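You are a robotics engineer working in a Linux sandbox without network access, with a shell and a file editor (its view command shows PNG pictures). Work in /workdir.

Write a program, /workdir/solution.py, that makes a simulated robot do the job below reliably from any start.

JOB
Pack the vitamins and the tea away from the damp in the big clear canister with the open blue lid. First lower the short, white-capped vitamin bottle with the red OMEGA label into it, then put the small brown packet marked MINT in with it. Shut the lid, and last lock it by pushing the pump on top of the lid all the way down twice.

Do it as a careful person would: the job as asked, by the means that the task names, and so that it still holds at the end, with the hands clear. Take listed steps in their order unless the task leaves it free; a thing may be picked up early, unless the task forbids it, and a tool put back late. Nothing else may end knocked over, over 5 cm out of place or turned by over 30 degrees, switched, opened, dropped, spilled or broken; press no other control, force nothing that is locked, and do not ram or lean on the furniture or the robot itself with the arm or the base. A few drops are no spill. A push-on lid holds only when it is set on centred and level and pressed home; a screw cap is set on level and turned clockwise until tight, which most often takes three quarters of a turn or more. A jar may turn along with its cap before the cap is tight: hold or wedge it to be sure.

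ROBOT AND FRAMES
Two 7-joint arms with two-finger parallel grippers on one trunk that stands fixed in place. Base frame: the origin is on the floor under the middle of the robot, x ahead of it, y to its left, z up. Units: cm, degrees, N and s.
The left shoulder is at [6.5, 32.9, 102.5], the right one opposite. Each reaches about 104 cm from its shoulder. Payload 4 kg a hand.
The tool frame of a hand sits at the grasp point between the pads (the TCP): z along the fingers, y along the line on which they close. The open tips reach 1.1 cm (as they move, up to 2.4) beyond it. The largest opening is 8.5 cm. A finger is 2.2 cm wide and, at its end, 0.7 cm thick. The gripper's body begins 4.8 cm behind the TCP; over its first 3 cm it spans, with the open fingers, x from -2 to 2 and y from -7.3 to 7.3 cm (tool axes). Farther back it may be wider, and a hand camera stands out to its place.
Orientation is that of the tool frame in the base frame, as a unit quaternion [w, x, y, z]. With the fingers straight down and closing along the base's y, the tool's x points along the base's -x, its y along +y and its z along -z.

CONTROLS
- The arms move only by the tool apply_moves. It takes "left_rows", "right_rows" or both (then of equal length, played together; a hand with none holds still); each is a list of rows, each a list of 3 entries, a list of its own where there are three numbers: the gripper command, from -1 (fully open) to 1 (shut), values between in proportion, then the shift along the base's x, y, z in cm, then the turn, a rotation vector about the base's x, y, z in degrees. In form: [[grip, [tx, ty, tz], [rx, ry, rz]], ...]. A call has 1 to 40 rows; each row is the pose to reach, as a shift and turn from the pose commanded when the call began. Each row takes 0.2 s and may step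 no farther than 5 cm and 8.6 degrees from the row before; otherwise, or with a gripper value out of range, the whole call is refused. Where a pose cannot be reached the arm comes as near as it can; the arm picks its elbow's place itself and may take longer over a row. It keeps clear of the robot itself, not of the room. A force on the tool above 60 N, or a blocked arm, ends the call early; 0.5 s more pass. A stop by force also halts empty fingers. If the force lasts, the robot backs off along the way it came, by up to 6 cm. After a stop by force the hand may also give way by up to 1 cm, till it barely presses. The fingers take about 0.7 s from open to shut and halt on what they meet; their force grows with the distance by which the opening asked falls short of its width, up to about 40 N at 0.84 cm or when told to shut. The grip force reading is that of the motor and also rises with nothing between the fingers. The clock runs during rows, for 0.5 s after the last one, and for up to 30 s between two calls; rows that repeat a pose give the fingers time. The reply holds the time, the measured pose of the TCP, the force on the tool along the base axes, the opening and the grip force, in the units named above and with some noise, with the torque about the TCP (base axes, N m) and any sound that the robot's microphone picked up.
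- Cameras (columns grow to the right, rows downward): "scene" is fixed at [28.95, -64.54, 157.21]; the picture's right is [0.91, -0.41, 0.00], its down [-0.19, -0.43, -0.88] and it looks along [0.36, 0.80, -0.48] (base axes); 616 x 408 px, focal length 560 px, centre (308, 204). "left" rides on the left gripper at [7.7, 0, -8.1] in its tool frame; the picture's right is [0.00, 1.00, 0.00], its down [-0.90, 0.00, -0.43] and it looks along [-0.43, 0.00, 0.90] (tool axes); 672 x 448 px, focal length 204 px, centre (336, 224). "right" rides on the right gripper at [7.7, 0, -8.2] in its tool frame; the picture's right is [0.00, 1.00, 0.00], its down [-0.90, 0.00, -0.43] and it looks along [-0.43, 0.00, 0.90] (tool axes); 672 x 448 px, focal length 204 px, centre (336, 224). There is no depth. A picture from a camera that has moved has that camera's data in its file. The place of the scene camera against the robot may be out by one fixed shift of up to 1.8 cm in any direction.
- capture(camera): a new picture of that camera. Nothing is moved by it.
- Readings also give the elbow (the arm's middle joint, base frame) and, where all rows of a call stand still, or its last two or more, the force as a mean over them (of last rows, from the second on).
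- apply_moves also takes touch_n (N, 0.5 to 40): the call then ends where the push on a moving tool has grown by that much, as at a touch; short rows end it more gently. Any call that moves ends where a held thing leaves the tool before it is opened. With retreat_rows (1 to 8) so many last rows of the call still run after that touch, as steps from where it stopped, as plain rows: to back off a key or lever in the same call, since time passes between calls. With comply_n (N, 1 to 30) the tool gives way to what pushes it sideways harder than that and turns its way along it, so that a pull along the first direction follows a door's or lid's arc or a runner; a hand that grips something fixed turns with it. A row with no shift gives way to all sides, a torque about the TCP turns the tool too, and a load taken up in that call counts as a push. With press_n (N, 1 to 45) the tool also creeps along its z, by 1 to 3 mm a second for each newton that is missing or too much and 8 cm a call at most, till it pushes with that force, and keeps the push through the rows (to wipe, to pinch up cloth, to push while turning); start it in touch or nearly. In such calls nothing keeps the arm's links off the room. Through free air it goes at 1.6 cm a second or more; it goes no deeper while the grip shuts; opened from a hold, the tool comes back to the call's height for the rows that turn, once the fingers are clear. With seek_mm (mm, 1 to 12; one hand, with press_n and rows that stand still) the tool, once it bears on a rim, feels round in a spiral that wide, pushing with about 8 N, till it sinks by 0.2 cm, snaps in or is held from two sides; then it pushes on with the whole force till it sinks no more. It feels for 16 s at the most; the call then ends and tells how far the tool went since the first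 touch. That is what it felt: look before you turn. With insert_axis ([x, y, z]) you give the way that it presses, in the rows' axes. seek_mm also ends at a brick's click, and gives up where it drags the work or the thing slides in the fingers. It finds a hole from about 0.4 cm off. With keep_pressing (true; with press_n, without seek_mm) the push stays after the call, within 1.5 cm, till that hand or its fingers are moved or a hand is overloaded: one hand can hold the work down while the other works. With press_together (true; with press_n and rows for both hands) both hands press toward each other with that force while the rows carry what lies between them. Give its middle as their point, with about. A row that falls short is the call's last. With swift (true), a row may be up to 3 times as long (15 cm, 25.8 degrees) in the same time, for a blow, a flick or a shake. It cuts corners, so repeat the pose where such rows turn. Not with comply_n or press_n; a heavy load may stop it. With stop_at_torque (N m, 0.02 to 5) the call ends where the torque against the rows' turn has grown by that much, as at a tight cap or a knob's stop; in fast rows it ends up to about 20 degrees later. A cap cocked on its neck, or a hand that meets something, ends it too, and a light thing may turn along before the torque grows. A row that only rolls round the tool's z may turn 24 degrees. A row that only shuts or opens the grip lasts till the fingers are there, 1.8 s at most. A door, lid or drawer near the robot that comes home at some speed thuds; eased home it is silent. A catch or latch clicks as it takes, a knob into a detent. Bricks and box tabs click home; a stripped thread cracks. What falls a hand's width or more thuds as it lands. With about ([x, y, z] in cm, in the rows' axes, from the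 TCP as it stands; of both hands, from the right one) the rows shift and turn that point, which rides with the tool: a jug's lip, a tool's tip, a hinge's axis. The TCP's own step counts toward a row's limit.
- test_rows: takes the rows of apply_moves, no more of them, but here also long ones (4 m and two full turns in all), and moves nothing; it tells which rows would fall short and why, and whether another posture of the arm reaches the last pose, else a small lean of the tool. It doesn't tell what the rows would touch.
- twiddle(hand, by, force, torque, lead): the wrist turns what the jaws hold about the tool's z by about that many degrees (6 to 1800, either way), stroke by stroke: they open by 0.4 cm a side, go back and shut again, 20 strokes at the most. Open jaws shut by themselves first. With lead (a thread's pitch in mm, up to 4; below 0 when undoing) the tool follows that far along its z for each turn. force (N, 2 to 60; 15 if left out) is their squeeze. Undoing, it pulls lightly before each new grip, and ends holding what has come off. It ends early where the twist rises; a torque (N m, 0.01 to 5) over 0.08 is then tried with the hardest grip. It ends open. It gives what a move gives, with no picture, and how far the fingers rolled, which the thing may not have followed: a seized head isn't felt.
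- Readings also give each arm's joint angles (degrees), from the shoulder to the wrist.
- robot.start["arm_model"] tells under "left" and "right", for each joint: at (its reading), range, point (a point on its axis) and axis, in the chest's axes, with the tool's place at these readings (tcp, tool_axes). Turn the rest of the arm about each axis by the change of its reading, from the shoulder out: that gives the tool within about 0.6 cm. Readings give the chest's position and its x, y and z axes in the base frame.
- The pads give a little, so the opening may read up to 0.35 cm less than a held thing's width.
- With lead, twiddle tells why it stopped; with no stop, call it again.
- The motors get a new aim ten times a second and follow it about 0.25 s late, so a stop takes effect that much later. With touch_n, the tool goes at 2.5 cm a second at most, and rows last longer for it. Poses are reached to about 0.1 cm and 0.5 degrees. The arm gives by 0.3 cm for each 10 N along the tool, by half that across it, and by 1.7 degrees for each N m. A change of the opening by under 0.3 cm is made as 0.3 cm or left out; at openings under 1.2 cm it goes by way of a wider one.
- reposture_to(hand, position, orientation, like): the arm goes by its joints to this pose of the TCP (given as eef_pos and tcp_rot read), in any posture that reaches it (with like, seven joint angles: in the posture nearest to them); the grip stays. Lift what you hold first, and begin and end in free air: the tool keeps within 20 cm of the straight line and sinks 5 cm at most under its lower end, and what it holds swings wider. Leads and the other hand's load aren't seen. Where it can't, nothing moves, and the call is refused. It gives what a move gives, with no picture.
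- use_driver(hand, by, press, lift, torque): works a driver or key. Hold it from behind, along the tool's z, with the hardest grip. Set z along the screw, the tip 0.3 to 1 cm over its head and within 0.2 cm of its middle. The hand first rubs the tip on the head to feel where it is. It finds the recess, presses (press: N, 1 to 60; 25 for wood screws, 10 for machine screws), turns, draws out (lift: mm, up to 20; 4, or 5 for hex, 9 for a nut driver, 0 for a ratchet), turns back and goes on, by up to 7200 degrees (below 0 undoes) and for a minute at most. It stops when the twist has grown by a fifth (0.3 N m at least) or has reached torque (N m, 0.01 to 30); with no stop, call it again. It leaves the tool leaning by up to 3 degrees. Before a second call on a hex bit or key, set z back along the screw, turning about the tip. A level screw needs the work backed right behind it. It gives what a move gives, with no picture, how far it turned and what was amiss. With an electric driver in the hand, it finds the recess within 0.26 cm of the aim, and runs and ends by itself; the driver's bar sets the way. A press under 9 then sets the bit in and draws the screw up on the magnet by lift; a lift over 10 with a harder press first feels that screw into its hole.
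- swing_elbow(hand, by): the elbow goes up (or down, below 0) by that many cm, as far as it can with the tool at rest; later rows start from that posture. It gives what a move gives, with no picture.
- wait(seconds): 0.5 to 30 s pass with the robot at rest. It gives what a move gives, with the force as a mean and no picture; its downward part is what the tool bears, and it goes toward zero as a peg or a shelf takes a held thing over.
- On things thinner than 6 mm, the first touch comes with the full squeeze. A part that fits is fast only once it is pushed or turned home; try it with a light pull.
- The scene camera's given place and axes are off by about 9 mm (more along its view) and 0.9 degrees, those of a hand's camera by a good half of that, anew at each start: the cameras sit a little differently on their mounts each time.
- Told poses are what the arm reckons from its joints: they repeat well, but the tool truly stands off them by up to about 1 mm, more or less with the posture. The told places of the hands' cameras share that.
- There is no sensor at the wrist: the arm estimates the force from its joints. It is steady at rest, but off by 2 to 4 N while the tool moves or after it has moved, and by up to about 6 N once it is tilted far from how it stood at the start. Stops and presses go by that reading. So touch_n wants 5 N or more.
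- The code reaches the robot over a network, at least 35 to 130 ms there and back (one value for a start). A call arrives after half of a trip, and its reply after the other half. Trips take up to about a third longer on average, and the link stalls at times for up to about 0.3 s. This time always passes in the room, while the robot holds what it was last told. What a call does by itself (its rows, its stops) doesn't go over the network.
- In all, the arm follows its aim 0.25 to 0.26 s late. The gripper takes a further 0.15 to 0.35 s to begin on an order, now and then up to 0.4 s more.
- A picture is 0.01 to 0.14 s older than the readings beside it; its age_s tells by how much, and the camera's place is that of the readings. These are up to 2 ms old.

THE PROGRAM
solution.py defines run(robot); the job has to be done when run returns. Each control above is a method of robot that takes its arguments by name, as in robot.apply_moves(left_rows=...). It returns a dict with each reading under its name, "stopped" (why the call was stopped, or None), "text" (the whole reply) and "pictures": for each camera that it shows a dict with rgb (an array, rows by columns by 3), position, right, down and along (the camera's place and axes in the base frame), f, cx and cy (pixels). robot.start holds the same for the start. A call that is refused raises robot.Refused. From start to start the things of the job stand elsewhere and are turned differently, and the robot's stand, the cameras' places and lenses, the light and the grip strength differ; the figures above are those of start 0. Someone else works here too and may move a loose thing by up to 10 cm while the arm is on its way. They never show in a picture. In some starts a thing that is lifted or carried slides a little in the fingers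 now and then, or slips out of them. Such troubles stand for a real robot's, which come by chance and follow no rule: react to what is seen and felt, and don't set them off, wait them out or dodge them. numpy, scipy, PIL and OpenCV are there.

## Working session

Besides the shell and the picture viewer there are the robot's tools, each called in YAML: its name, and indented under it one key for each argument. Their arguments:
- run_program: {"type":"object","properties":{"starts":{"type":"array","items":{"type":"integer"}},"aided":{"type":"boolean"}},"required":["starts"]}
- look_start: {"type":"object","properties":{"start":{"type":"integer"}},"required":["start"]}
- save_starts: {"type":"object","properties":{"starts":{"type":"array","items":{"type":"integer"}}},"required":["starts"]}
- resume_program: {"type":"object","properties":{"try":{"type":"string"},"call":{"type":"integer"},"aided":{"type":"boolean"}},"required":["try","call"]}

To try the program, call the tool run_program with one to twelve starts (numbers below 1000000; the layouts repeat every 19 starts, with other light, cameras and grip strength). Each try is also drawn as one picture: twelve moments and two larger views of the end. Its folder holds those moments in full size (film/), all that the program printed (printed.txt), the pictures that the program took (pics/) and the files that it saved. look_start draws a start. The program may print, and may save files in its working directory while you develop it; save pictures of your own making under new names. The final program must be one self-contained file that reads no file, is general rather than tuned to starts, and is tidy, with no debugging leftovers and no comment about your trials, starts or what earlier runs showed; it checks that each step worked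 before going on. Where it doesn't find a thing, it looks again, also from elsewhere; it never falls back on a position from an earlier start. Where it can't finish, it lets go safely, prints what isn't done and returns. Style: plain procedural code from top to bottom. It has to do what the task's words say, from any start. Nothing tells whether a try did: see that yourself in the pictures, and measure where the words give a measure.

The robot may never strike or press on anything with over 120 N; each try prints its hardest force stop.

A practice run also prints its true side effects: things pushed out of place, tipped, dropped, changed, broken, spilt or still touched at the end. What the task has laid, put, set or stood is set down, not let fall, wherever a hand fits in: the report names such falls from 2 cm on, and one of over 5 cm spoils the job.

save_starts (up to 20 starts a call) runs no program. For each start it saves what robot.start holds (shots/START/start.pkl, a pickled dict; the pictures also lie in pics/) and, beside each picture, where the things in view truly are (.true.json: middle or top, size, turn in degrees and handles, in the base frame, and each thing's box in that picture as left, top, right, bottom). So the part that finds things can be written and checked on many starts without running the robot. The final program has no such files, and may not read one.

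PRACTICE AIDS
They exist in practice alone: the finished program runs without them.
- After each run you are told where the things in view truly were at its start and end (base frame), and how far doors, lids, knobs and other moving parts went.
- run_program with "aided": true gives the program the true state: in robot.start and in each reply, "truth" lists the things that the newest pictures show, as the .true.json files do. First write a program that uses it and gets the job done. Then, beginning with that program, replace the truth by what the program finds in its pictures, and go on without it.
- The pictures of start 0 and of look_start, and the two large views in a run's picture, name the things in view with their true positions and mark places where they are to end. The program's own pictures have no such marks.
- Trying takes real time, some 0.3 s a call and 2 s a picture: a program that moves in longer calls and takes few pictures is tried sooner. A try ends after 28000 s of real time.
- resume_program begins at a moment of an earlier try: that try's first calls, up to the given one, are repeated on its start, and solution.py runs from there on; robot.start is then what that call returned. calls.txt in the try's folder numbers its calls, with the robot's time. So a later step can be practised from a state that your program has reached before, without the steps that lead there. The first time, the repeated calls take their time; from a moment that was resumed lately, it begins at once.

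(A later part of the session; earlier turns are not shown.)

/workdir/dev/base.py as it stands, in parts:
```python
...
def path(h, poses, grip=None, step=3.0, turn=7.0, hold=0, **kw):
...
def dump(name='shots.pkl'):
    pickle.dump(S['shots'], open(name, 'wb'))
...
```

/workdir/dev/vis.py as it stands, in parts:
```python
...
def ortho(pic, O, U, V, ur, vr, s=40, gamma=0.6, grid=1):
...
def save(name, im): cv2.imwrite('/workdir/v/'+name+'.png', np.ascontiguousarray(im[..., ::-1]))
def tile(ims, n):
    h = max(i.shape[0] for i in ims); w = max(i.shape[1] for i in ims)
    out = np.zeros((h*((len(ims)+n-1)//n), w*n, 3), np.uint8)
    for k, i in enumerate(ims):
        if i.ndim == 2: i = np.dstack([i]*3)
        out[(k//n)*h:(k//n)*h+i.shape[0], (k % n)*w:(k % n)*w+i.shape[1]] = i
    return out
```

run_program:
  starts: [0,11,12,22,30,10]
  aided: true

```text
start 0: the program ran to its end; ended at 41 s after 23 calls; force stops 0; side effects: none; picture: runs/007_start0/film.png
truly, at the start (base frame, cm): vitamin bottle middle [76.8, 20.9, 96.2], turned 94.0 degrees; vacuum canister top [64.5, -3.0, 91.5], turned -90.0 degrees; mint packet middle [65.3, 10.1, 92.2], turned -19.0 degrees; vacuum canister lid middle [74.5, -3.0, 111.5], turned to 100.0 degrees (shut 0.0, open 100.0); vacuum canister pump middle [81.6, -3.0, 110.0], slid to -0.0 (shut 0.0, open 2.5); vitamin bottle middle [60.2, 35.5, 97.5], turned -40.0 degrees; throat spray bottle middle [61.5, 30.0, 98.2], turned -40.0 degrees; fridge magnet middle [54.1, 55.5, 105.0], turned -90.0 degrees; fridge magnet middle [54.1, 58.0, 120.6], turned -90.0 degrees; vitamin bottle middle [64.0, 23.5, 97.7], turned -40.0 degrees; hob power key middle [65.1, -34.8, 91.6], slid to -0.0 (shut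 0.0, open 0.2); fridge magnet middle [54.1, 63.6, 105.0], turned -90.0 degrees; hob minus key middle [65.1, -38.8, 91.6], slid to -0.0 (shut 0.0, open 0.2); fridge magnet middle [54.1, 53.8, 89.0], turned -90.0 degrees; hob plus key middle [65.1, -42.8, 91.6], slid to -0.0 (shut 0.0, open 0.2); fridge magnet middle [54.1, 64.9, 121.2], turned -90.0 degrees
truly, at the end (base frame, cm): vitamin bottle middle [76.8, 20.9, 96.2], turned 94.0 degrees; vacuum canister top [64.5, -3.0, 91.5], turned -90.0 degrees; mint packet middle [65.3, 10.1, 92.2], turned -19.0 degrees; vacuum canister lid middle [74.5, -3.0, 111.5], turned to 100.0 degrees (shut 0.0, open 100.0); vacuum canister pump middle [81.6, -3.0, 110.0], slid to -0.0 (shut 0.0, open 2.5); vacuum canister middle [65.3, -3.0, 96.9], turned -90.0 degrees; hob power key middle [65.1, -34.8, 91.6], slid to -0.0 (shut 0.0, open 0.2); vitamin bottle middle [60.2, 35.5, 97.5], turned -40.0 degrees; throat spray bottle middle [61.5, 30.0, 98.2], turned -40.0 degrees; fridge magnet middle [54.1, 55.5, 105.0], turned -90.0 degrees; hob minus key middle [65.1, -38.8, 91.6], slid to -0.0 (shut 0.0, open 0.2); vitamin bottle middle [67.8, 18.5, 96.5], turned -40.0 degrees; vitamin bottle middle [64.0, 23.5, 97.7], turned -40.0 degrees; hob plus key middle [65.1, -42.8, 91.6], slid to -0.0 (shut 0.0, open 0.2); fridge magnet middle [54.1, 63.6, 105.0], turned -90.0 degrees; bunch of bananas middle [88.5, 3.9, 96.6], turned -27.0 degrees
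truly, parts that move: vacuum canister lid turns from 0 (shut) to 100 (open) degrees: 100 at the start, 100 to 100 on the way, 100 at the end; vacuum canister pump slides from 0 (shut) to 25 (open) mm: -0 at the start, -0 to -0 on the way, -0 at the end; hob power key slides from 0 (shut) to 2 (open) mm: -0 at the start, -0 to -0 on the way, -0 at the end; hob minus key slides from 0 (shut) to 2 (open) mm: -0 at the start, -0 to -0 on the way, -0 at the end; hob plus key slides from 0 (shut) to 2 (open) mm: -0 at the start, -0 to -0 on the way, -0 at the end; hob one zone key slides from 0 (shut) to 2 (open) mm: -0 at the start, -0 to -0 on the way, -0 at the end
home left t 9.3 p [29.99, 30.02, 118.03] cmd [ 29.99  30.02 118.03] F [0.4, -0.9, 0.6] T [0.02, -0.19, -0.05] w 8.52 0.0 q [2.4, -9.3, -3.4, 90.1, -0.6, 99.2, -5.9] el [-0.81, 33.81, 144.01] stop None
[]
home right t 18.8 p [30.01, -29.98, 118.01] cmd [ 30.01 -29.98 118.01] F [0.9, 0.4, 0.9] T [0.0, 0.08, 0.04] w 8.52 0.1 q [0.7, -9.2, -4.8, 90.1, -0.7, 99.2, -5.4] el [-0.83, -33.6, 143.99] stop None
[]
 right t 23.8 p [47.65, -8.34, 115.79] cmd [ 47.62  -8.35 115.86] F [0.8, 1.6, 1.3] T [-0.42, 0.22, -0.13] w 8.52 0.1 q [17.8, -7.5, -11.0, 113.0, -5.2, 24.3, 4.5] el [0.8, -35.2, 144.22] stop None
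 right t 26.6 p [49.75, 3.21, 115.89] cmd [ 49.77   3.22 115.86] F [1.2, 0.9, 1.4] T [-0.33, 0.16, -0.21] w 8.52 0.1 q [36.0, 12.1, -26.3, 93.8, 56.0, 52.5, -77.4] el [13.29, -28.5, 143.71] stop None
SHORT right None ['right hand out of reach, approached as far as the arm can: row 6 (row 6: the arm would meet the other arm; short by 0.8 cm and 3.0 degrees)', "right joints allow a turn about the tool's z of: [90.0, -260.0]"]
 right t 28.6 p [51.58, 11.98, 115.8] cmd [ 51.58  11.98 115.8 ] F [1.1, 1.2, 0.9] T [-0.33, 0.1, -0.18] w 8.52 0.0 q [59.6, 45.5, -16.8, 35.7, 58.2, 101.0, -87.4] el [21.6, -7.51, 132.1] stop None
 right t 30.9 p [54.61, 8.52, 117.22] cmd [ 54.57   8.48 117.19] F [0.6, 2.2, 1.1] T [-0.35, 0.28, -0.13] w 8.52 0.0 q [33.2, 33.4, -35.9, 49.3, 40.6, 83.4, -49.3] el [25.51, -21.01, 137.81] stop None
 right t 33.6 p [56.78, 1.97, 115.35] cmd [ 56.73   1.94 115.36] F [-1.5, 1.9, -0.7] T [-0.35, -0.17, -0.15] w 8.52 0.0 q [2.9, 35.3, -56.5, 56.2, 24.2, 76.3, 12.4] el [29.89, -32.59, 137.09] stop None
 right t 35.8 p [60.51, -8.96, 113.18] cmd [ 60.5   -8.97 113.19] F [-0.9, 1.2, 2.1] T [-0.3, -0.29, -0.05] w 8.52 0.1 q [-12.6, 46.8, -68.6, 47.8, 21.5, 88.8, 54.0] el [35.3, -40.49, 131.72] stop None
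 right t 37.7 p [65.73, -15.68, 114.81] cmd [ 65.72 -15.73 114.86] F [-0.8, 1.4, 1.2] T [-0.57, -0.17, -0.2] w 8.52 0.0 q [-32.6, 53.6, -79.1, 56.7, 12.4, 72.7, 58.1] el [33.61, -52.03, 127.89] stop None
 right t 41.0 p [51.03, -11.5, 113.37] cmd [ 51.02 -11.61 113.36] F [0.9, 1.2, 0.8] T [-0.14, -0.01, -0.01] w 8.52 0.0 q [-7.0, 13.2, -48.5, 85.4, 24.3, 64.9, -35.4] el [15.02, -34.9, 143.6] stop None

start 11: the program ran to its end; ended at 41 s after 23 calls; force stops 0; side effects: none; picture: runs/007_start11/film.png
truly, at the start (base frame, cm): vitamin bottle middle [71.1, 16.2, 96.2], turned 179.0 degrees; vacuum canister top [59.5, -8.0, 91.5], turned -90.0 degrees; mint packet middle [53.4, 11.3, 92.2], turned -165.0 degrees; vacuum canister lid middle [69.5, -8.0, 111.5], turned to 100.0 degrees (shut 0.0, open 100.0); vacuum canister pump middle [76.6, -8.0, 110.0], slid to -0.0 (shut 0.0, open 2.5); fridge magnet middle [49.1, 50.5, 105.0], turned -90.0 degrees; vitamin bottle middle [55.2, 30.5, 97.5], turned -40.0 degrees; fridge magnet middle [49.1, 53.0, 120.6], turned -90.0 degrees; fridge magnet middle [49.1, 56.1, 115.4], turned -90.0 degrees; throat spray bottle middle [56.5, 25.0, 98.2], turned -40.0 degrees; fridge magnet middle [49.1, 58.6, 105.0], turned -90.0 degrees; fridge magnet middle [49.1, 59.9, 121.2], turned -90.0 degrees; vitamin bottle middle [59.0, 18.5, 97.7], turned -40.0 degrees; fridge magnet middle [49.1, 48.8, 89.0], turned -90.0 degrees; hob power key middle [60.1, -39.8, 91.6], slid to -0.0 (shut 0.0, open 0.2); fridge magnet middle [49.1, 63.3, 113.8], turned -90.0 degrees
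truly, at the end (base frame, cm): vitamin bottle middle [71.1, 16.2, 96.2], turned 179.0 degrees; vacuum canister top [59.5, -8.0, 91.5], turned -90.0 degrees; mint packet middle [53.4, 11.3, 92.2], turned -165.0 degrees; vacuum canister lid middle [69.5, -8.0, 111.5], turned to 100.0 degrees (shut 0.0, open 100.0); vacuum canister pump middle [76.6, -8.0, 110.0], slid to -0.0 (shut 0.0, open 2.5); vacuum canister middle [60.3, -8.0, 96.9], turned -90.0 degrees; fridge magnet middle [49.1, 53.0, 120.6], turned -90.0 degrees; fridge magnet middle [49.1, 50.5, 105.0], turned -90.0 degrees; fridge magnet middle [49.1, 56.1, 115.4], turned -90.0 degrees; vitamin bottle middle [55.2, 30.5, 97.5], turned -40.0 degrees; throat spray bottle middle [56.5, 25.0, 98.2], turned -40.0 degrees; hob power key middle [60.1, -39.8, 91.6], slid to -0.0 (shut 0.0, open 0.2); fridge magnet middle [49.1, 59.9, 121.2], turned -90.0 degrees; fridge magnet middle [49.1, 58.6, 105.0], turned -90.0 degrees; vitamin bottle middle [59.0, 18.5, 97.7], turned -40.0 degrees; hob minus key middle [60.1, -43.8, 91.6], slid to -0.0 (shut 0.0, open 0.2)
truly, parts that move: vacuum canister lid turns from 0 (shut) to 100 (open) degrees: 100 at the start, 100 to 100 on the way, 100 at the end; vacuum canister pump slides from 0 (shut) to 25 (open) mm: -0 at the start, -0 to -0 on the way, -0 at the end; hob power key slides from 0 (shut) to 2 (open) mm: -0 at the start, -0 to -0 on the way, -0 at the end; hob minus key slides from 0 (shut) to 2 (open) mm: -0 at the start, -0 to -0 on the way, -0 at the end; hob plus key slides from 0 (shut) to 2 (open) mm: -0 at the start, -0 to -0 on the way, -0 at the end
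home left t 9.4 p [29.98, 30.03, 117.99] cmd [ 29.98  30.03 117.99] F [-1.6, 0.7, 2.8] T [-0.19, -0.14, -0.04] w 8.51 0.0 q [1.3, -9.2, -4.0, 90.1, -0.9, 99.2, -5.5] el [-0.8, 33.72, 143.98] stop None
[]
home right t 19.0 p [30.01, -29.96, 117.97] cmd [ 30.01 -29.96 117.97] F [-0.7, -1.1, 0.7] T [-0.02, -0.27, 0.01] w 8.51 0.1 q [1.1, -9.3, -4.3, 90.3, -0.9, 99.0, -5.4] el [-0.8, -33.71, 144.0] stop None
[]
 right t 23.7 p [42.58, -13.31, 115.86] cmd [ 42.62 -13.35 115.86] F [-0.3, -1.6, 2.5] T [-0.1, 0.2, 0.19] w 8.51 0.1 q [29.5, -17.9, 2.4, 120.4, -3.2, 27.4, 5.2] el [-5.01, -39.81, 142.5] stop None
 right t 26.4 p [44.77, -1.77, 115.87] cmd [ 44.77  -1.78 115.86] F [0.8, -2.9, 1.7] T [0.06, 0.21, 0.33] w 8.51 0.0 q [-1.7, 7.2, -68.0, 103.3, 59.0, 55.7, -81.9] el [10.69, -34.09, 144.3] stop None
 right t 28.8 p [46.72, 7.83, 115.81] cmd [ 46.78   7.84 115.79] F [-1.2, -1.3, 2.4] T [0.23, 0.1, 0.14] w 8.51 0.1 q [51.0, 41.2, -41.1, 50.5, 69.9, 109.2, -101.9] el [23.81, -12.21, 134.4] stop None
 right t 31.3 p [49.53, 3.49, 117.29] cmd [ 49.57   3.48 117.19] F [-0.8, -1.6, 2.0] T [0.07, 0.11, 0.07] w 8.51 0.0 q [16.4, 28.6, -60.8, 65.7, 49.4, 84.4, -59.7] el [25.09, -28.3, 139.7] stop None
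 right t 33.9 p [51.75, -3.1, 115.39] cmd [ 51.73  -3.06 115.36] F [-0.1, -0.3, 0.6] T [-0.13, 0.13, 0.04] w 8.51 0.2 q [-16.2, 38.5, -87.7, 71.2, 39.9, 77.9, -0.4] el [30.31, -41.29, 135.8] stop None
 right t 36.0 p [55.42, -14.01, 113.24] cmd [ 55.5  -13.97 113.19] F [0.5, -0.2, 0.4] T [-0.07, 0.17, 0.16] w 8.51 0.1 q [-27.2, 53.4, -98.7, 63.1, 39.6, 91.1, 40.5] el [35.09, -49.39, 128.11] stop None
 right t 37.9 p [60.67, -20.73, 114.85] cmd [ 60.72 -20.73 114.86] F [0.4, -1.1, 2.7] T [-0.41, 0.15, 0.23] w 8.51 0.0 q [-42.9, 64.4, -107.3, 67.6, 36.1, 77.6, 42.8] el [32.7, -59.69, 121.21] stop None
 right t 41.2 p [45.98, -16.6, 113.36] cmd [ 46.02 -16.61 113.36] F [-0.6, -1.6, 1.2] T [0.21, 0.03, 0.11] w 8.51 0.1 q [-52.3, 10.5, -91.2, 95.2, 24.5, 63.7, -33.9] el [9.29, -39.29, 144.01] stop None

start 12: the program ran to its end; ended at 44 s after 23 calls; force stops 0; side effects: none; picture: runs/007_start12/film.png
truly, at the start (base frame, cm): vitamin bottle middle [58.8, 3.6, 96.2], turned 4.0 degrees; vacuum canister top [54.5, -8.0, 91.5], turned -90.0 degrees; mint packet middle [51.0, 6.0, 92.2], turned -90.0 degrees; vacuum canister lid middle [64.5, -8.0, 111.5], turned to 100.0 degrees (shut 0.0, open 100.0); vacuum canister pump middle [71.6, -8.0, 110.0], slid to -0.0 (shut 0.0, open 2.5); fridge magnet middle [44.1, 50.5, 105.0], turned -90.0 degrees; vitamin bottle middle [50.2, 30.5, 97.5], turned -40.0 degrees; throat spray bottle middle [51.5, 25.0, 98.2], turned -40.0 degrees; fridge magnet middle [44.1, 56.1, 115.4], turned -90.0 degrees; vitamin bottle middle [54.0, 18.5, 97.7], turned -40.0 degrees; fridge magnet middle [44.1, 58.6, 105.0], turned -90.0 degrees; hob power key middle [55.1, -39.8, 91.6], slid to -0.0 (shut 0.0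, open 0.2); fridge magnet middle [44.1, 48.8, 89.0], turned -90.0 degrees; hob minus key middle [55.1, -43.8, 91.6], slid to -0.0 (shut 0.0, open 0.2); fridge magnet middle [44.1, 60.4, 97.0], turned -90.0 degrees; fridge magnet middle [44.1, 55.8, 89.9], turned -90.0 degrees
truly, at the end (base frame, cm): vitamin bottle middle [58.8, 3.6, 96.2], turned 4.0 degrees; vacuum canister top [54.5, -8.0, 91.5], turned -90.0 degrees; mint packet middle [51.0, 6.0, 92.2], turned -90.0 degrees; vacuum canister lid middle [64.5, -8.0, 111.5], turned to 100.0 degrees (shut 0.0, open 100.0); vacuum canister pump middle [71.6, -8.0, 110.0], slid to -0.0 (shut 0.0, open 2.5); vacuum canister middle [55.3, -8.0, 96.9], turned -90.0 degrees; fridge magnet middle [44.1, 50.5, 105.0], turned -90.0 degrees; vitamin bottle middle [50.2, 30.5, 97.5], turned -40.0 degrees; throat spray bottle middle [51.5, 25.0, 98.2], turned -40.0 degrees; fridge magnet middle [44.1, 56.1, 115.4], turned -90.0 degrees; vitamin bottle middle [54.0, 18.5, 97.7], turned -40.0 degrees; fridge magnet middle [44.1, 58.6, 105.0], turned -90.0 degrees; hob power key middle [55.1, -39.8, 91.6], slid to -0.0 (shut 0.0, open 0.2); fridge magnet middle [44.1, 48.8, 89.0], turned -90.0 degrees; hob minus key middle [55.1, -43.8, 91.6], slid to -0.0 (shut 0.0, open 0.2); vitamin bottle middle [57.8, 13.5, 96.5], turned -40.0 degrees
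truly, parts that move: vacuum canister lid turns from 0 (shut) to 100 (open) degrees: 100 at the start, 100 to 100 on the way, 100 at the end; vacuum canister pump slides from 0 (shut) to 25 (open) mm: -0 at the start, -0 to -0 on the way, -0 at the end; hob power key slides from 0 (shut) to 2 (open) mm: -0 at the start, -0 to -0 on the way, -0 at the end; hob minus key slides from 0 (shut) to 2 (open) mm: -0 at the start, -0 to -0 on the way, -0 at the end; hob one zone key slides from 0 (shut) to 2 (open) mm: -0 at the start, -0 to -0 on the way, -0 at the end; hob two zone key slides from 0 (shut) to 2 (open) mm: -0 at the start, -0 to -0 on the way, -0 at the end
home left t 9.4 p [30.01, 30.03, 118.01] cmd [ 30.01  30.03 118.01] F [-0.1, -0.1, -0.4] T [0.06, 0.05, 0.02] w 8.51 0.1 q [-0.3, -9.4, -5.5, 90.3, -0.8, 98.9, -5.4] el [-1.0, 33.49, 144.0] stop None
[]
home right t 19.7 p [29.96, -29.96, 118.04] cmd [ 29.96 -29.96 118.04] F [0.4, 2.4, 0.1] T [-0.3, -0.01, -0.03] w 8.51 0.1 q [2.6, -9.4, -3.2, 90.2, -0.5, 99.1, -6.1] el [-0.89, -33.88, 144.01] stop None
[]
 right t 24.3 p [37.66, -13.39, 115.76] cmd [ 37.62 -13.35 115.86] F [0.3, 0.2, 2.4] T [-0.13, 0.15, -0.31] w 8.51 0.1 q [29.3, -24.5, -2.6, 123.7, 1.1, 30.9, -2.7] el [-9.01, -42.03, 140.81] stop None
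 right t 26.6 p [39.81, -1.8, 115.8] cmd [ 39.77  -1.78 115.86] F [0.2, -0.7, -0.5] T [0.13, -0.2, 0.11] w 8.51 0.0 q [-31.0, -16.6, -78.5, 106.2, 23.7, 40.4, -55.5] el [-5.29, -27.39, 142.61] stop None
 right t 31.3 p [41.78, 7.81, 115.73] cmd [ 41.78   7.84 115.79] F [3.0, 0.7, 0.0] T [-0.31, 0.22, -0.09] w 8.51 0.1 q [52.5, 39.3, -45.2, 56.0, 69.1, 112.5, -108.1] el [22.6, -12.59, 135.31] stop None
 right t 33.8 p [44.66, 3.41, 117.23] cmd [ 44.57   3.48 117.19] F [1.7, 1.9, 1.2] T [-0.24, 0.2, -0.13] w 8.51 0.1 q [15.9, 24.0, -62.0, 71.9, 45.9, 83.3, -63.2] el [22.2, -29.29, 141.19] stop None
 right t 36.5 p [46.81, -3.1, 115.3] cmd [ 46.73  -3.06 115.36] F [-0.3, 0.6, 1.1] T [-0.06, -0.04, -0.21] w 8.51 0.2 q [-21.1, 33.6, -90.5, 79.1, 35.5, 74.4, -3.1] el [26.8, -42.32, 137.91] stop None
 right t 38.7 p [50.53, -14.07, 113.1] cmd [ 50.5  -13.97 113.19] F [0.4, 0.4, 1.2] T [-0.05, 0.09, -0.02] w 8.51 0.1 q [-33.2, 51.2, -102.3, 73.6, 36.8, 87.1, 36.6] el [32.4, -51.8, 129.31] stop None
 right t 40.6 p [55.72, -20.8, 114.81] cmd [ 55.72 -20.73 114.86] F [-2.0, 0.7, 1.6] T [-0.1, -0.33, -0.39] w 8.51 0.0 q [-49.1, 63.6, -110.2, 78.0, 34.5, 74.2, 39.2] el [29.42, -62.2, 121.71] stop None
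 right t 43.9 p [41.05, -16.63, 113.3] cmd [ 41.02 -16.61 113.36] F [1.6, -0.7, 0.3] T [0.18, 0.2, 0.08] w 8.51 0.0 q [-81.1, 10.9, -122.7, 100.8, 24.0, 64.7, -36.4] el [5.6, -40.6, 143.91] stop None

start 22: the program ran to its end; ended at 41 s after 23 calls; force stops 0; side effects: none; picture: runs/007_start22/film.png
truly, at the start (base frame, cm): vitamin bottle middle [73.8, 17.2, 96.2], turned -40.0 degrees; vacuum canister top [59.5, -3.0, 91.5], turned -90.0 degrees; mint packet middle [61.1, 10.0, 92.2], turned -103.0 degrees; vacuum canister lid middle [69.5, -3.0, 111.5], turned to 100.0 degrees (shut 0.0, open 100.0); vacuum canister pump middle [76.6, -3.0, 110.0], slid to -0.0 (shut 0.0, open 2.5); vitamin bottle middle [55.2, 35.5, 97.5], turned -40.0 degrees; throat spray bottle middle [56.5, 30.0, 98.2], turned -40.0 degrees; fridge magnet middle [49.1, 55.5, 105.0], turned -90.0 degrees; vitamin bottle middle [59.0, 23.5, 97.7], turned -40.0 degrees; fridge magnet middle [49.1, 61.1, 115.4], turned -90.0 degrees; hob power key middle [60.1, -34.8, 91.6], slid to -0.0 (shut 0.0, open 0.2); hob minus key middle [60.1, -38.8, 91.6], slid to -0.0 (shut 0.0, open 0.2); hob plus key middle [60.1, -42.8, 91.6], slid to -0.0 (shut 0.0, open 0.2); fridge magnet middle [49.1, 63.6, 105.0], turned -90.0 degrees; fridge magnet middle [49.1, 53.8, 89.0], turned -90.0 degrees; vitamin bottle middle [62.8, 18.5, 96.5], turned -40.0 degrees
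truly, at the end (base frame, cm): vitamin bottle middle [73.8, 17.2, 96.2], turned -40.0 degrees; vacuum canister top [59.5, -3.0, 91.5], turned -90.0 degrees; mint packet middle [61.1, 10.0, 92.2], turned -103.0 degrees; vacuum canister lid middle [69.5, -3.0, 111.5], turned to 100.0 degrees (shut 0.0, open 100.0); vacuum canister pump middle [76.6, -3.0, 110.0], slid to -0.0 (shut 0.0, open 2.5); vacuum canister middle [60.3, -3.0, 96.9], turned -90.0 degrees; vitamin bottle middle [55.2, 35.5, 97.5], turned -40.0 degrees; throat spray bottle middle [56.5, 30.0, 98.2], turned -40.0 degrees; fridge magnet middle [49.1, 55.5, 105.0], turned -90.0 degrees; hob power key middle [60.1, -34.8, 91.6], slid to -0.0 (shut 0.0, open 0.2); vitamin bottle middle [59.0, 23.5, 97.7], turned -40.0 degrees; fridge magnet middle [49.1, 61.1, 115.4], turned -90.0 degrees; hob minus key middle [60.1, -38.8, 91.6], slid to -0.0 (shut 0.0, open 0.2); vitamin bottle middle [62.8, 18.5, 96.5], turned -40.0 degrees; hob plus key middle [60.1, -42.8, 91.6], slid to -0.0 (shut 0.0, open 0.2); fridge magnet middle [49.1, 63.6, 105.0], turned -90.0 degrees
truly, parts that move: vacuum canister lid turns from 0 (shut) to 100 (open) degrees: 100 at the start, 100 to 100 on the way, 100 at the end; vacuum canister pump slides from 0 (shut) to 25 (open) mm: -0 at the start, -0 to -0 on the way, -0 at the end; hob power key slides from 0 (shut) to 2 (open) mm: -0 at the start, -0 to -0 on the way, -0 at the end; hob minus key slides from 0 (shut) to 2 (open) mm: -0 at the start, -0 to -0 on the way, -0 at the end; hob plus key slides from 0 (shut) to 2 (open) mm: -0 at the start, -0 to -0 on the way, -0 at the end; hob one zone key slides from 0 (shut) to 2 (open) mm: -0 at the start, -0 to -0 on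 the way, -0 at the end; hob two zone key slides from 0 (shut) to 2 (open) mm: -0 at the start, -0 to -0 on the way, -0 at the end; hob three zone key slides from 0 (shut) to 2 (open) mm: -0 at the start, -0 to -0 on the way, -0 at the end
home left t 9.3 p [30.04, 30.01, 118.02] cmd [ 30.04  30.01 118.02] F [-0.1, -0.6, -0.6] T [-0.05, 0.12, 0.21] w 8.51 0.0 q [3.6, -9.4, -2.6, 90.3, -0.3, 98.9, -5.9] el [-0.9, 34.01, 144.02] stop None
[]
home right t 18.8 p [29.99, -30.04, 117.99] cmd [ 29.99 -30.04 117.99] F [1.2, 0.4, 0.0] T [-0.18, 0.11, -0.07] w 8.51 0.0 q [1.7, -9.3, -3.7, 90.2, -0.8, 99.1, -5.4] el [-0.8, -33.7, 144.0] stop None
[]
 right t 23.4 p [42.64, -8.3, 115.9] cmd [ 42.62  -8.35 115.86] F [-0.1, 1.9, 0.0] T [-0.38, -0.18, -0.21] w 8.51 0.0 q [18.1, -13.8, -15.2, 117.1, 0.5, 26.4, -4.9] el [-3.51, -36.71, 143.29] stop None
 right t 26.3 p [44.8, 3.27, 115.89] cmd [ 44.77   3.22 115.86] F [-1.1, 1.6, 0.9] T [-0.34, -0.1, 0.01] w 8.51 0.0 q [14.6, 16.4, -63.6, 96.5, 67.1, 67.1, -88.3] el [17.21, -31.0, 143.0] stop None
 right t 28.3 p [46.69, 12.5, 115.83] cmd [ 46.78  12.84 115.79] F [1.8, 1.2, -0.1] T [-0.02, 0.17, -0.24] w 8.51 0.0 q [57.4, 47.2, -39.7, 37.6, 74.4, 111.4, -95.4] el [23.09, -7.61, 131.3] stop None
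 right t 30.8 p [49.47, 8.15, 117.23] cmd [ 49.57   8.48 117.19] F [0.3, 1.5, -0.7] T [-0.32, -0.16, -0.11] w 8.51 0.1 q [23.7, 33.7, -61.9, 59.1, 55.0, 87.9, -60.8] el [27.3, -24.6, 137.77] stop None
 right t 33.5 p [51.67, 1.56, 115.4] cmd [ 51.73   1.94 115.36] F [1.7, 1.0, -0.9] T [-0.23, 0.12, 0.06] w 8.51 0.0 q [-7.3, 41.2, -86.6, 66.3, 43.8, 80.1, -2.8] el [32.89, -37.61, 134.6] stop None
 right t 35.7 p [55.48, -9.3, 113.19] cmd [ 55.5   -8.97 113.19] F [0.8, 1.6, 1.0] T [-0.34, 0.09, 0.11] w 8.51 0.0 q [-19.9, 54.5, -98.6, 59.8, 42.2, 92.0, 38.3] el [37.41, -45.72, 127.41] stop None
 right t 37.6 p [60.61, -16.07, 114.87] cmd [ 60.72 -15.73 114.86] F [0.5, 1.1, -1.6] T [-0.04, 0.03, 0.19] w 8.51 0.1 q [-37.9, 65.0, -108.3, 68.2, 39.0, 76.0, 39.6] el [35.02, -57.29, 120.82] stop None
 right t 41.0 p [45.9, -11.98, 113.36] cmd [ 46.02 -11.61 113.36] F [3.0, 2.2, 0.1] T [-0.35, 0.32, -0.13] w 8.51 0.1 q [-34.4, 13.8, -83.4, 92.8, 30.5, 65.9, -42.8] el [13.11, -39.21, 143.49] stop None

start 30: the program ran to its end; ended at 41 s after 23 calls; force stops 0; side effects: none; picture: runs/007_start30/film.png
truly, at the start (base frame, cm): vitamin bottle middle [71.1, 16.2, 96.2], turned 179.0 degrees; vacuum canister top [59.5, -8.0, 91.5], turned -90.0 degrees; mint packet middle [53.4, 11.3, 92.2], turned -165.0 degrees; vacuum canister lid middle [69.5, -8.0, 111.5], turned to 100.0 degrees (shut 0.0, open 100.0); vacuum canister pump middle [76.6, -8.0, 110.0], slid to -0.0 (shut 0.0, open 2.5); fridge magnet middle [49.1, 50.5, 105.0], turned -90.0 degrees; vitamin bottle middle [55.2, 30.5, 97.5], turned -40.0 degrees; fridge magnet middle [49.1, 53.0, 120.6], turned -90.0 degrees; fridge magnet middle [49.1, 56.1, 115.4], turned -90.0 degrees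; throat spray bottle middle [56.5, 25.0, 98.2], turned -40.0 degrees; fridge magnet middle [49.1, 58.6, 105.0], turned -90.0 degrees; vitamin bottle middle [59.0, 18.5, 97.7], turned -40.0 degrees; fridge magnet middle [49.1, 48.8, 89.0], turned -90.0 degrees; hob power key middle [60.1, -39.8, 91.6], slid to -0.0 (shut 0.0, open 0.2); fridge magnet middle [49.1, 63.3, 113.8], turned -90.0 degrees; hob minus key middle [60.1, -43.8, 91.6], slid to -0.0 (shut 0.0, open 0.2)
truly, at the end (base frame, cm): vitamin bottle middle [71.1, 16.2, 96.2], turned 179.0 degrees; vacuum canister top [59.5, -8.0, 91.5], turned -90.0 degrees; mint packet middle [53.4, 11.3, 92.2], turned -165.0 degrees; vacuum canister lid middle [69.5, -8.0, 111.5], turned to 100.0 degrees (shut 0.0, open 100.0); vacuum canister pump middle [76.6, -8.0, 110.0], slid to -0.0 (shut 0.0, open 2.5); vacuum canister middle [60.3, -8.0, 96.9], turned -90.0 degrees; fridge magnet middle [49.1, 53.0, 120.6], turned -90.0 degrees; fridge magnet middle [49.1, 50.5, 105.0], turned -90.0 degrees; fridge magnet middle [49.1, 56.1, 115.4], turned -90.0 degrees; vitamin bottle middle [55.2, 30.5, 97.5], turned -40.0 degrees; throat spray bottle middle [56.5, 25.0, 98.2], turned -40.0 degrees; hob power key middle [60.1, -39.8, 91.6], slid to -0.0 (shut 0.0, open 0.2); fridge magnet middle [49.1, 58.6, 105.0], turned -90.0 degrees; vitamin bottle middle [59.0, 18.5, 97.7], turned -40.0 degrees; hob minus key middle [60.1, -43.8, 91.6], slid to -0.0 (shut 0.0, open 0.2); vitamin bottle middle [62.8, 13.5, 96.5], turned -40.0 degrees
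truly, parts that move: vacuum canister lid turns from 0 (shut) to 100 (open) degrees: 100 at the start, 100 to 100 on the way, 100 at the end; vacuum canister pump slides from 0 (shut) to 25 (open) mm: -0 at the start, -0 to -0 on the way, -0 at the end; hob power key slides from 0 (shut) to 2 (open) mm: -0 at the start, -0 to -0 on the way, -0 at the end; hob minus key slides from 0 (shut) to 2 (open) mm: -0 at the start, -0 to -0 on the way, -0 at the end; hob plus key slides from 0 (shut) to 2 (open) mm: -0 at the start, -0 to -0 on the way, -0 at the end
home left t 9.3 p [29.97, 29.97, 118.02] cmd [ 29.97  29.97 118.02] F [1.9, 0.0, -0.8] T [-0.06, 0.2, -0.15] w 8.52 0.0 q [-0.8, -9.1, -5.9, 90.0, -1.0, 99.4, -5.2] el [-0.8, 33.42, 143.98] stop None
[]
home right t 19.5 p [30.02, -30.02, 118.04] cmd [ 30.02 -30.02 118.04] F [0.5, -0.2, 0.4] T [0.14, 0.08, -0.08] w 8.52 0.0 q [4.2, -9.3, -2.0, 90.2, -0.3, 99.0, -6.1] el [-0.8, -33.98, 143.99] stop None
[]
 right t 24.1 p [42.61, -13.27, 115.82] cmd [ 42.62 -13.35 115.86] F [1.7, -1.4, -0.7] T [0.11, 0.2, 0.27] w 8.52 0.0 q [30.0, -17.8, 2.8, 120.2, -2.9, 27.7, 4.7] el [-4.79, -39.9, 142.6] stop None
 right t 26.8 p [44.78, -1.73, 115.83] cmd [ 44.77  -1.78 115.86] F [1.6, -2.4, -1.1] T [0.15, 0.12, 0.19] w 8.52 0.0 q [-0.4, 6.8, -66.1, 103.2, 58.4, 55.2, -81.6] el [10.41, -33.9, 144.29] stop None
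 right t 29.1 p [46.69, 7.87, 115.76] cmd [ 46.78   7.84 115.79] F [1.3, -0.9, -0.6] T [0.14, 0.12, -0.06] w 8.52 0.1 q [50.9, 40.9, -40.6, 50.8, 69.2, 108.7, -101.8] el [23.7, -12.31, 134.58] stop None
 right t 31.5 p [49.56, 3.53, 117.2] cmd [ 49.57   3.48 117.19] F [1.3, -0.9, -0.9] T [0.23, 0.31, 0.02] w 8.52 0.0 q [16.5, 28.5, -60.2, 65.6, 48.6, 84.1, -59.1] el [24.99, -28.3, 139.7] stop None
 right t 34.1 p [51.71, -3.07, 115.33] cmd [ 51.73  -3.06 115.36] F [-0.3, -0.2, -0.2] T [0.19, 0.02, 0.07] w 8.52 0.0 q [-15.7, 37.9, -86.2, 70.9, 38.7, 77.7, 0.1] el [30.1, -41.0, 136.09] stop None
 right t 36.1 p [55.48, -13.97, 113.16] cmd [ 55.5  -13.97 113.19] F [0.2, -0.7, -0.7] T [0.13, 0.03, -0.06] w 8.52 0.0 q [-26.9, 52.8, -97.1, 62.6, 38.4, 91.0, 41.3] el [35.0, -49.1, 128.5] stop None
 right t 38.0 p [60.69, -20.72, 114.8] cmd [ 60.72 -20.73 114.86] F [1.8, -1.3, -1.3] T [0.25, 0.04, 0.07] w 8.52 0.1 q [-42.9, 63.6, -105.8, 67.1, 34.5, 77.6, 43.9] el [32.5, -59.41, 121.71] stop None
 right t 41.2 p [46.0, -16.62, 113.32] cmd [ 46.02 -16.61 113.36] F [-0.9, 0.5, 0.5] T [0.15, -0.01, -0.06] w 8.52 0.0 q [-52.5, 9.7, -90.2, 95.1, 22.9, 63.3, -32.2] el [8.99, -38.9, 144.1] stop None

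start 10: the program ran to its end; ended at 42 s after 23 calls; force stops 0; side effects: none; picture: runs/007_start10/film.png
truly, at the start (base frame, cm): vitamin bottle middle [71.6, 9.9, 96.2], turned 91.0 degrees; vacuum canister top [59.5, -13.0, 91.5], turned -90.0 degrees; mint packet middle [55.0, 2.4, 92.2], turned 95.0 degrees; vacuum canister lid middle [69.5, -13.0, 111.5], turned to 100.0 degrees (shut 0.0, open 100.0); vacuum canister pump middle [76.6, -13.0, 110.0], slid to -0.0 (shut 0.0, open 2.5); fridge magnet middle [49.1, 45.5, 105.0], turned -90.0 degrees; fridge magnet middle [49.1, 51.1, 115.4], turned -90.0 degrees; fridge magnet middle [49.1, 53.6, 105.0], turned -90.0 degrees; vitamin bottle middle [55.2, 25.5, 97.5], turned -40.0 degrees; fridge magnet middle [49.1, 58.3, 113.8], turned -90.0 degrees; throat spray bottle middle [56.5, 20.0, 98.2], turned -40.0 degrees; fridge magnet middle [49.1, 43.8, 89.0], turned -90.0 degrees; fridge magnet middle [49.1, 55.4, 97.0], turned -90.0 degrees; fridge magnet middle [49.1, 60.4, 105.0], turned -90.0 degrees; fridge magnet middle [49.1, 50.8, 89.9], turned -90.0 degrees; hob power key middle [60.1, -44.8, 91.6], slid to -0.0 (shut 0.0, open 0.2)
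truly, at the end (base frame, cm): vitamin bottle middle [71.6, 9.9, 96.2], turned 91.0 degrees; vacuum canister top [59.5, -13.0, 91.5], turned -90.0 degrees; mint packet middle [55.0, 2.4, 92.2], turned 95.0 degrees; vacuum canister lid middle [69.5, -13.0, 111.5], turned to 100.0 degrees (shut 0.0, open 100.0); vacuum canister pump middle [76.6, -13.0, 110.0], slid to -0.0 (shut 0.0, open 2.5); vacuum canister middle [60.3, -13.0, 96.9], turned -90.0 degrees; fridge magnet middle [49.1, 45.5, 105.0], turned -90.0 degrees; fridge magnet middle [49.1, 51.1, 115.4], turned -90.0 degrees; vitamin bottle middle [55.2, 25.5, 97.5], turned -40.0 degrees; fridge magnet middle [49.1, 53.6, 105.0], turned -90.0 degrees; fridge magnet middle [49.1, 58.3, 113.8], turned -90.0 degrees; throat spray bottle middle [56.5, 20.0, 98.2], turned -40.0 degrees; hob power key middle [60.1, -44.8, 91.6], slid to -0.0 (shut 0.0, open 0.2); fridge magnet middle [49.1, 43.8, 89.0], turned -90.0 degrees; hob minus key middle [60.1, -48.8, 91.6], slid to -0.0 (shut 0.0, open 0.2); fridge magnet middle [49.1, 55.4, 97.0], turned -90.0 degrees
truly, parts that move: vacuum canister lid turns from 0 (shut) to 100 (open) degrees: 100 at the start, 100 to 100 on the way, 100 at the end; vacuum canister pump slides from 0 (shut) to 25 (open) mm: -0 at the start, -0 to -0 on the way, -0 at the end; hob power key slides from 0 (shut) to 2 (open) mm: -0 at the start, -0 to -0 on the way, -0 at the end; fridge door turns from 0 (shut) to 112 (open) degrees: 0 at the start, 0 to 0 on the way, 0 at the end; hob minus key slides from 0 (shut) to 2 (open) mm: -0 at the start, -0 to -0 on the way, -0 at the end
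home left t 8.9 p [30.0, 29.97, 118.04] cmd [ 30.    29.97 118.04] F [0.0, -0.9, 0.8] T [0.05, -0.13, 0.09] w 8.52 0.0 q [3.7, -9.3, -2.4, 90.2, -0.4, 99.1, -6.2] el [-0.81, 34.02, 144.01] stop None
[]
home right t 18.4 p [30.03, -29.98, 118.01] cmd [ 30.03 -29.98 118.01] F [-1.2, 0.1, 0.3] T [0.09, -0.15, -0.03] w 8.52 0.1 q [4.1, -9.2, -2.2, 90.1, -0.2, 99.1, -6.2] el [-0.69, -34.0, 143.99] stop None
[]
 right t 23.5 p [42.57, -18.32, 115.74] cmd [ 42.62 -18.35 115.86] F [-2.5, 3.4, 0.2] T [-0.29, -0.18, -0.41] w 8.52 0.0 q [38.2, -22.1, 16.9, 122.1, -3.4, 29.8, 12.4] el [-6.03, -43.09, 141.5] stop None
 right t 26.1 p [44.77, -6.84, 115.83] cmd [ 44.77  -6.78 115.86] F [-2.0, 1.3, -1.8] T [-0.03, -0.2, -0.15] w 8.52 0.0 q [-8.3, -6.6, -55.3, 109.5, 39.1, 39.0, -62.1] el [0.6, -32.99, 144.19] stop None
 right t 28.8 p [46.71, 2.88, 115.78] cmd [ 46.78   2.84 115.79] F [-3.4, -1.2, 0.6] T [0.29, -0.18, 0.32] w 8.52 0.1 q [41.4, 35.8, -48.4, 63.3, 68.8, 106.8, -106.4] el [24.7, -17.49, 136.9] stop None
 right t 31.4 p [49.52, -1.49, 117.27] cmd [ 49.57  -1.52 117.19] F [-1.6, 2.8, -0.2] T [-0.35, -0.13, -0.09] w 8.52 0.1 q [2.2, 26.5, -71.5, 73.1, 48.9, 82.1, -58.6] el [24.29, -33.28, 140.4] stop None
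 right t 34.2 p [51.76, -8.12, 115.3] cmd [ 51.73  -8.06 115.36] F [-0.7, 1.7, 1.3] T [-0.25, 0.0, -0.11] w 8.52 0.1 q [-24.9, 42.2, -97.6, 74.8, 43.9, 81.1, -0.5] el [30.68, -45.81, 134.1] stop None
 right t 36.5 p [55.42, -19.04, 113.13] cmd [ 55.5  -18.97 113.19] F [0.5, 2.8, -0.3] T [-0.3, 0.0, 0.05] w 8.52 0.0 q [-31.6, 57.2, -105.8, 63.1, 44.2, 96.7, 41.5] el [35.1, -52.49, 125.8] stop None
 right t 38.5 p [60.7, -25.8, 114.84] cmd [ 60.72 -25.73 114.86] F [-1.3, 4.5, -1.3] T [-0.32, -0.18, -0.32] w 8.52 0.0 q [-44.7, 68.4, -113.8, 64.0, 40.9, 85.6, 43.7] el [32.59, -61.38, 118.52] stop None
 right t 41.9 p [46.01, -21.65, 113.39] cmd [ 46.02 -21.61 113.36] F [-3.1, 3.2, 0.1] T [-0.31, -0.29, -0.26] w 8.52 0.1 q [-64.8, 19.7, -106.2, 97.7, 33.3, 67.3, -36.2] el [10.62, -45.9, 142.3] stop None
```

```bash
cd /workdir; cat > dev/cal.py <<'E'
import sys,time; sys.path.insert(0,'/workdir/dev')
from vis import *
from scipy.spatial.transform import Rotation as Rot
from scipy.optimize import least_squares
np.set_printoptions(precision=3,suppress=True,linewidth=200)
mask=np.full((448,672),255,np.uint8)
cv2.fillPoly(mask,[np.array([(0,370),(140,290),(215,235),(275,235),(265,355),(400,355),(390,235),(450,235),(530,290),(672,370),(672,448),(0,448)])],0)
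def load(d):
    sh=[s for s in pickle.load(open(f'/workdir/runs/{d}/shots.pkl','rb')) if s['cam']=='right']
    for s in sh:
        s['R']=np.column_stack([s['right'],s['down'],s['along']])
        s['K']=np.array([[s['f'],0,s['cx']-0.5],[0,s['f'],s['cy']-0.5],[0,0,1]])
        s['g']=cv2.cvtColor(s['rgb'],cv2.COLOR_RGB2GRAY)
    return sh
def sift_matches(sh):
    sift=cv2.SIFT_create(contrastThreshold=0.02, enable_precise_upscale=True)
    for s in sh:
        k,d=sift.detectAndCompute((255*(s['g']/255.)**0.7).astype(np.uint8),mask)
        s['kp']=np.array([x.pt for x in k]); s['ds']=np.sqrt(d/d.sum(1,keepdims=True)); s['sz']=np.array([x.size for x in k])
    M=[]
    for i in range(len(sh)):
        for j in range(i+1,len(sh)):
            a,b=sh[i],sh[j]
            D=np.sqrt(np.maximum(2-2*a['ds']@b['ds'].T,0))
            o=np.argsort(D,1)[:,:2]; r=np.arange(len(D))
            ok=(D[r,o[:,0]]<0.8*D[r,o[:,1]])&(D.argmin(0)[o[:,0]]==r)&(a['sz']<8)
            M+=[(i,j,*a['kp'][u],*b['kp'][o[u,0]]) for u in r[ok]]
    return np.array(M)
def lk_matches(sh,heights=(92,101,0)):
    M=[]
    for i,a in enumerate(sh):
        c=cv2.goodFeaturesToTrack((255*(a['g']/255.)**0.6).astype(np.uint8),400,0.01,6,mask=mask,blockSize=5)
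        for j,b in enumerate(sh):
            if j==i or abs(i-j)>3: continue
            best=np.full(len(c),0.93); out=np.zeros((len(c),2))
            for z in heights:
                T=np.eye(3)+np.outer(a['position']-b['position'],[0,0,1])/(z-a['position'][2])
                H=b['K']@b['R'].T@T@a['R']@np.linalg.inv(a['K'])
                w=cv2.warpPerspective(b['g'],H,(672,448),flags=cv2.INTER_CUBIC|cv2.WARP_INVERSE_MAP)
                q,st,_=cv2.calcOpticalFlowPyrLK(a['g'],w,c,None,winSize=(13,13),maxLevel=2)
                qb=cv2.perspectiveTransform(q,H)[:,0]
                for k in np.flatnonzero(st[:,0]&(np.linalg.norm(q-c,axis=2)[:,0]<14)&(qb>6).all(1)&(qb<[666,442]).all(1)):
                    if not mask[int(qb[k,1]),int(qb[k,0])]: continue
                    n=cv2.matchTemplate(cv2.getRectSubPix(a['g'],(13,13),tuple(c[k,0].tolist())),cv2.getRectSubPix(w,(13,13),tuple(q[k,0].tolist())),cv2.TM_CCOEFF_NORMED)[0,0]
                    if n>best[k]: best[k]=n; out[k]=qb[k]
            M+=[(i,j,*c[k,0],*out[k]) for k in np.flatnonzero(best>0.93)]
    return np.array(M)
def solve(sh,M,n=6):
    I=M[:,0].astype(int); J=M[:,1].astype(int)
    Ki=np.linalg.inv(sh[0]['K'])
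    A=np.c_[M[:,2:4],np.ones(len(M))]@Ki.T; B=np.c_[M[:,4:6],np.ones(len(M))]@Ki.T
    Rs=np.array([s['R'] for s in sh]); Ps=np.array([s['position'] for s in sh])
    def res(x):
        R=Rs@Rot.from_rotvec(x[3:6]/57.3).as_matrix(); P=Ps+Rs@x[:3]
        def und(n):
            if len(x)==6: return n
            n=n.copy(); n[:,:2]*=(1+x[6]*0.01+x[7]*0.01*(n[:,:2]**2).sum(1))[:,None]; return n
        ra=np.einsum('nij,nj->ni',R[I],und(A)); rb=np.einsum('nij,nj->ni',R[J],und(B)); b=P[J]-P[I]
        e=np.einsum('ni,ni->n',np.cross(ra,rb),b)
        ga=np.einsum('nji,nj->ni',R[I],np.cross(rb,b))[:,:2]; gb=np.einsum('nji,nj->ni',R[J],np.cross(b,ra))[:,:2]
        return 204*e/np.sqrt((ga**2).sum(1)+(gb**2).sum(1))
    x=np.zeros(n)
    for sc in (3,1,0.3):
        r=least_squares(res,x,loss='cauchy',f_scale=sc); x=r.x
    e=res(x); inl=abs(e)<1.5
    return x,inl.sum(),len(e),np.median(abs(e[inl])).round(2),np.sqrt(np.diag(np.linalg.inv(r.jac.T@r.jac)))*0.3
if __name__=='__main__':
    for s in (0,11,12,22,30,10):
        sh=load(f'007_start{s}')
        for f in (sift_matches,lk_matches):
            t=time.time(); M=f(sh); t=time.time()-t
            print(s,f.__name__[:3],'%.1f'%t,*solve(sh,M)); print('         ',*solve(sh,M,8)[:4])
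E
python3 dev/cal.py
```

```text
0 sif 1.3 [-0.264  0.217 -0.253  0.308  0.301 -0.056] 1013 1923 0.25 [0.011 0.015 0.033 0.02  0.016 0.028]
          [  -44504.23     71621.866 -3408321.258        1.249        0.672        7.156     -100.          -0.   ] 1923 1923 0.0
0 lk_ 1.3 [-0.303  0.215 -0.253  0.272  0.357 -0.102] 1992 2304 0.23 [0.012 0.01  0.023 0.014 0.015 0.021]
          [-0.296  0.218 -0.373  0.285  0.338 -0.086 -0.566  0.008] 1998 2304 0.23
11 sif 1.2 [ 0.318  0.261  1.196  0.781  0.247 -0.303] 917 1703 0.26 [0.016 0.017 0.028 0.023 0.021 0.027]
          [ 0.33   0.256  1.037  0.765  0.225 -0.319 -0.363 -0.18 ] 913 1703 0.26
11 lk_ 1.4 [ 0.349  0.229  1.177  0.727  0.209 -0.322] 1781 2047 0.25 [0.012 0.013 0.025 0.017 0.017 0.024]
          [ 0.352  0.238  1.043  0.745  0.196 -0.297 -0.528 -0.059] 1787 2047 0.26
12 sif 0.8 [-0.566  0.448 -0.701 -0.091 -0.594 -0.235] 746 1341 0.24 [0.025 0.021 0.033 0.031 0.035 0.033]
          [  108878.311   -70843.603 -2149817.363       -1.786       -2.962       -3.923     -100.          -0.   ] 1341 1341 0.0
12 lk_ 1.4 [-0.551  0.521 -0.742  0.001 -0.63  -0.18 ] 1852 2076 0.21 [0.013 0.01  0.025 0.014 0.016 0.024]
          [-0.546  0.524 -0.884  0.001 -0.642 -0.163 -0.352 -0.197] 1852 2076 0.2
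22 sif 1.0 [ 0.475  0.352  0.23  -0.341 -0.063 -0.519] 1058 1883 0.28 [0.019 0.016 0.03  0.024 0.024 0.027]
          [ 0.473  0.355  0.228 -0.35  -0.058 -0.522  0.155 -0.138] 1056 1883 0.28
22 lk_ 1.4 [ 0.466  0.358  0.178 -0.324 -0.034 -0.511] 2085 2422 0.29 [0.014 0.011 0.023 0.017 0.017 0.022]
          [ 0.457  0.357  0.308 -0.317 -0.012 -0.534  0.233  0.21 ] 2091 2422 0.29
30 sif 0.5 [-0.192  0.406  0.891  0.27   0.342  0.485] 649 1114 0.25 [0.02  0.021 0.033 0.03  0.029 0.034]
          [-0.174  0.43   0.708  0.283  0.308  0.458 -0.225 -0.381] 653 1114 0.23
30 lk_ 1.3 [-0.179  0.448  0.835  0.333  0.3    0.506] 1490 1721 0.18 [0.012 0.011 0.025 0.016 0.016 0.022]
          [-0.178  0.446  0.835  0.335  0.3    0.502 -0.08   0.042] 1491 1721 0.18
10 sif 0.8 [ 0.439 -0.582 -0.204  0.004 -0.158 -0.135] 1004 1710 0.22 [0.019 0.018 0.028 0.027 0.024 0.028]
          [-51722.285  14668.95  -61631.187     11.481     39.453      0.745    -99.998     -0.001] 1710 1710 0.01
10 lk_ 1.2 [ 0.454 -0.593 -0.264 -0.01  -0.177 -0.14 ] 2065 2396 0.16 [0.01  0.009 0.02  0.014 0.014 0.017]
          [ 0.453 -0.587 -0.31  -0.002 -0.177 -0.133 -0.162 -0.03 ] 2068 2396 0.16
```

```bash
cd /workdir; cat >> dev/cal.py <<'E'
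def calibrated(d):
    import os
    f=f'/workdir/runs/{d}/cal.pkl'
    if os.path.exists(f): return pickle.load(open(f,'rb'))
    sh=load(d); x=solve(sh,np.vstack([sift_matches(sh),lk_matches(sh)]))[0]
    for s in sh:
        s['position']=s['position']+s['R']@x[:3]; s['R']=s['R']@Rot.from_rotvec(x[3:]/57.3).as_matrix()
        s['right'],s['down'],s['along']=s['R'].T
        for k in ('kp','ds','sz'): s.pop(k,None)
    pickle.dump(sh,open(f,'wb'))
    return sh
E
cat > /tmp/a.py <<'E'
import sys; sys.path.insert(0,'/workdir/dev')
from cal import *
sh=calibrated('007_start12'); C=np.array([54.5,-8,0])
piv=C+(8.4,0,103); u=np.array([np.cos(np.radians(80)),0,np.sin(np.radians(80))]); n=np.array([u[2],0,-u[0]])
ims=[ortho(sh[k],piv-0.5*n,(0,-1,0),-u,(-9,9),(-20,4),s=30,gamma=0.8) for k in (0,1,7)]
s2=calibrated('006_start6'); piv2=piv+(5,0,0)
ims+=[ortho(s2[k],piv2,n,-u,(-5,13),(-20,4),s=30,gamma=0.8) for k in (6,7)]
ims+=[ortho(sh[6],C+(0,0,102),(0,-1,0),(-1,0,0),(-9,9),(-14,10),s=30,gamma=1)]
save('a',tile(ims,3))
E
python3 /tmp/a.py
```

```text
(no output)
```

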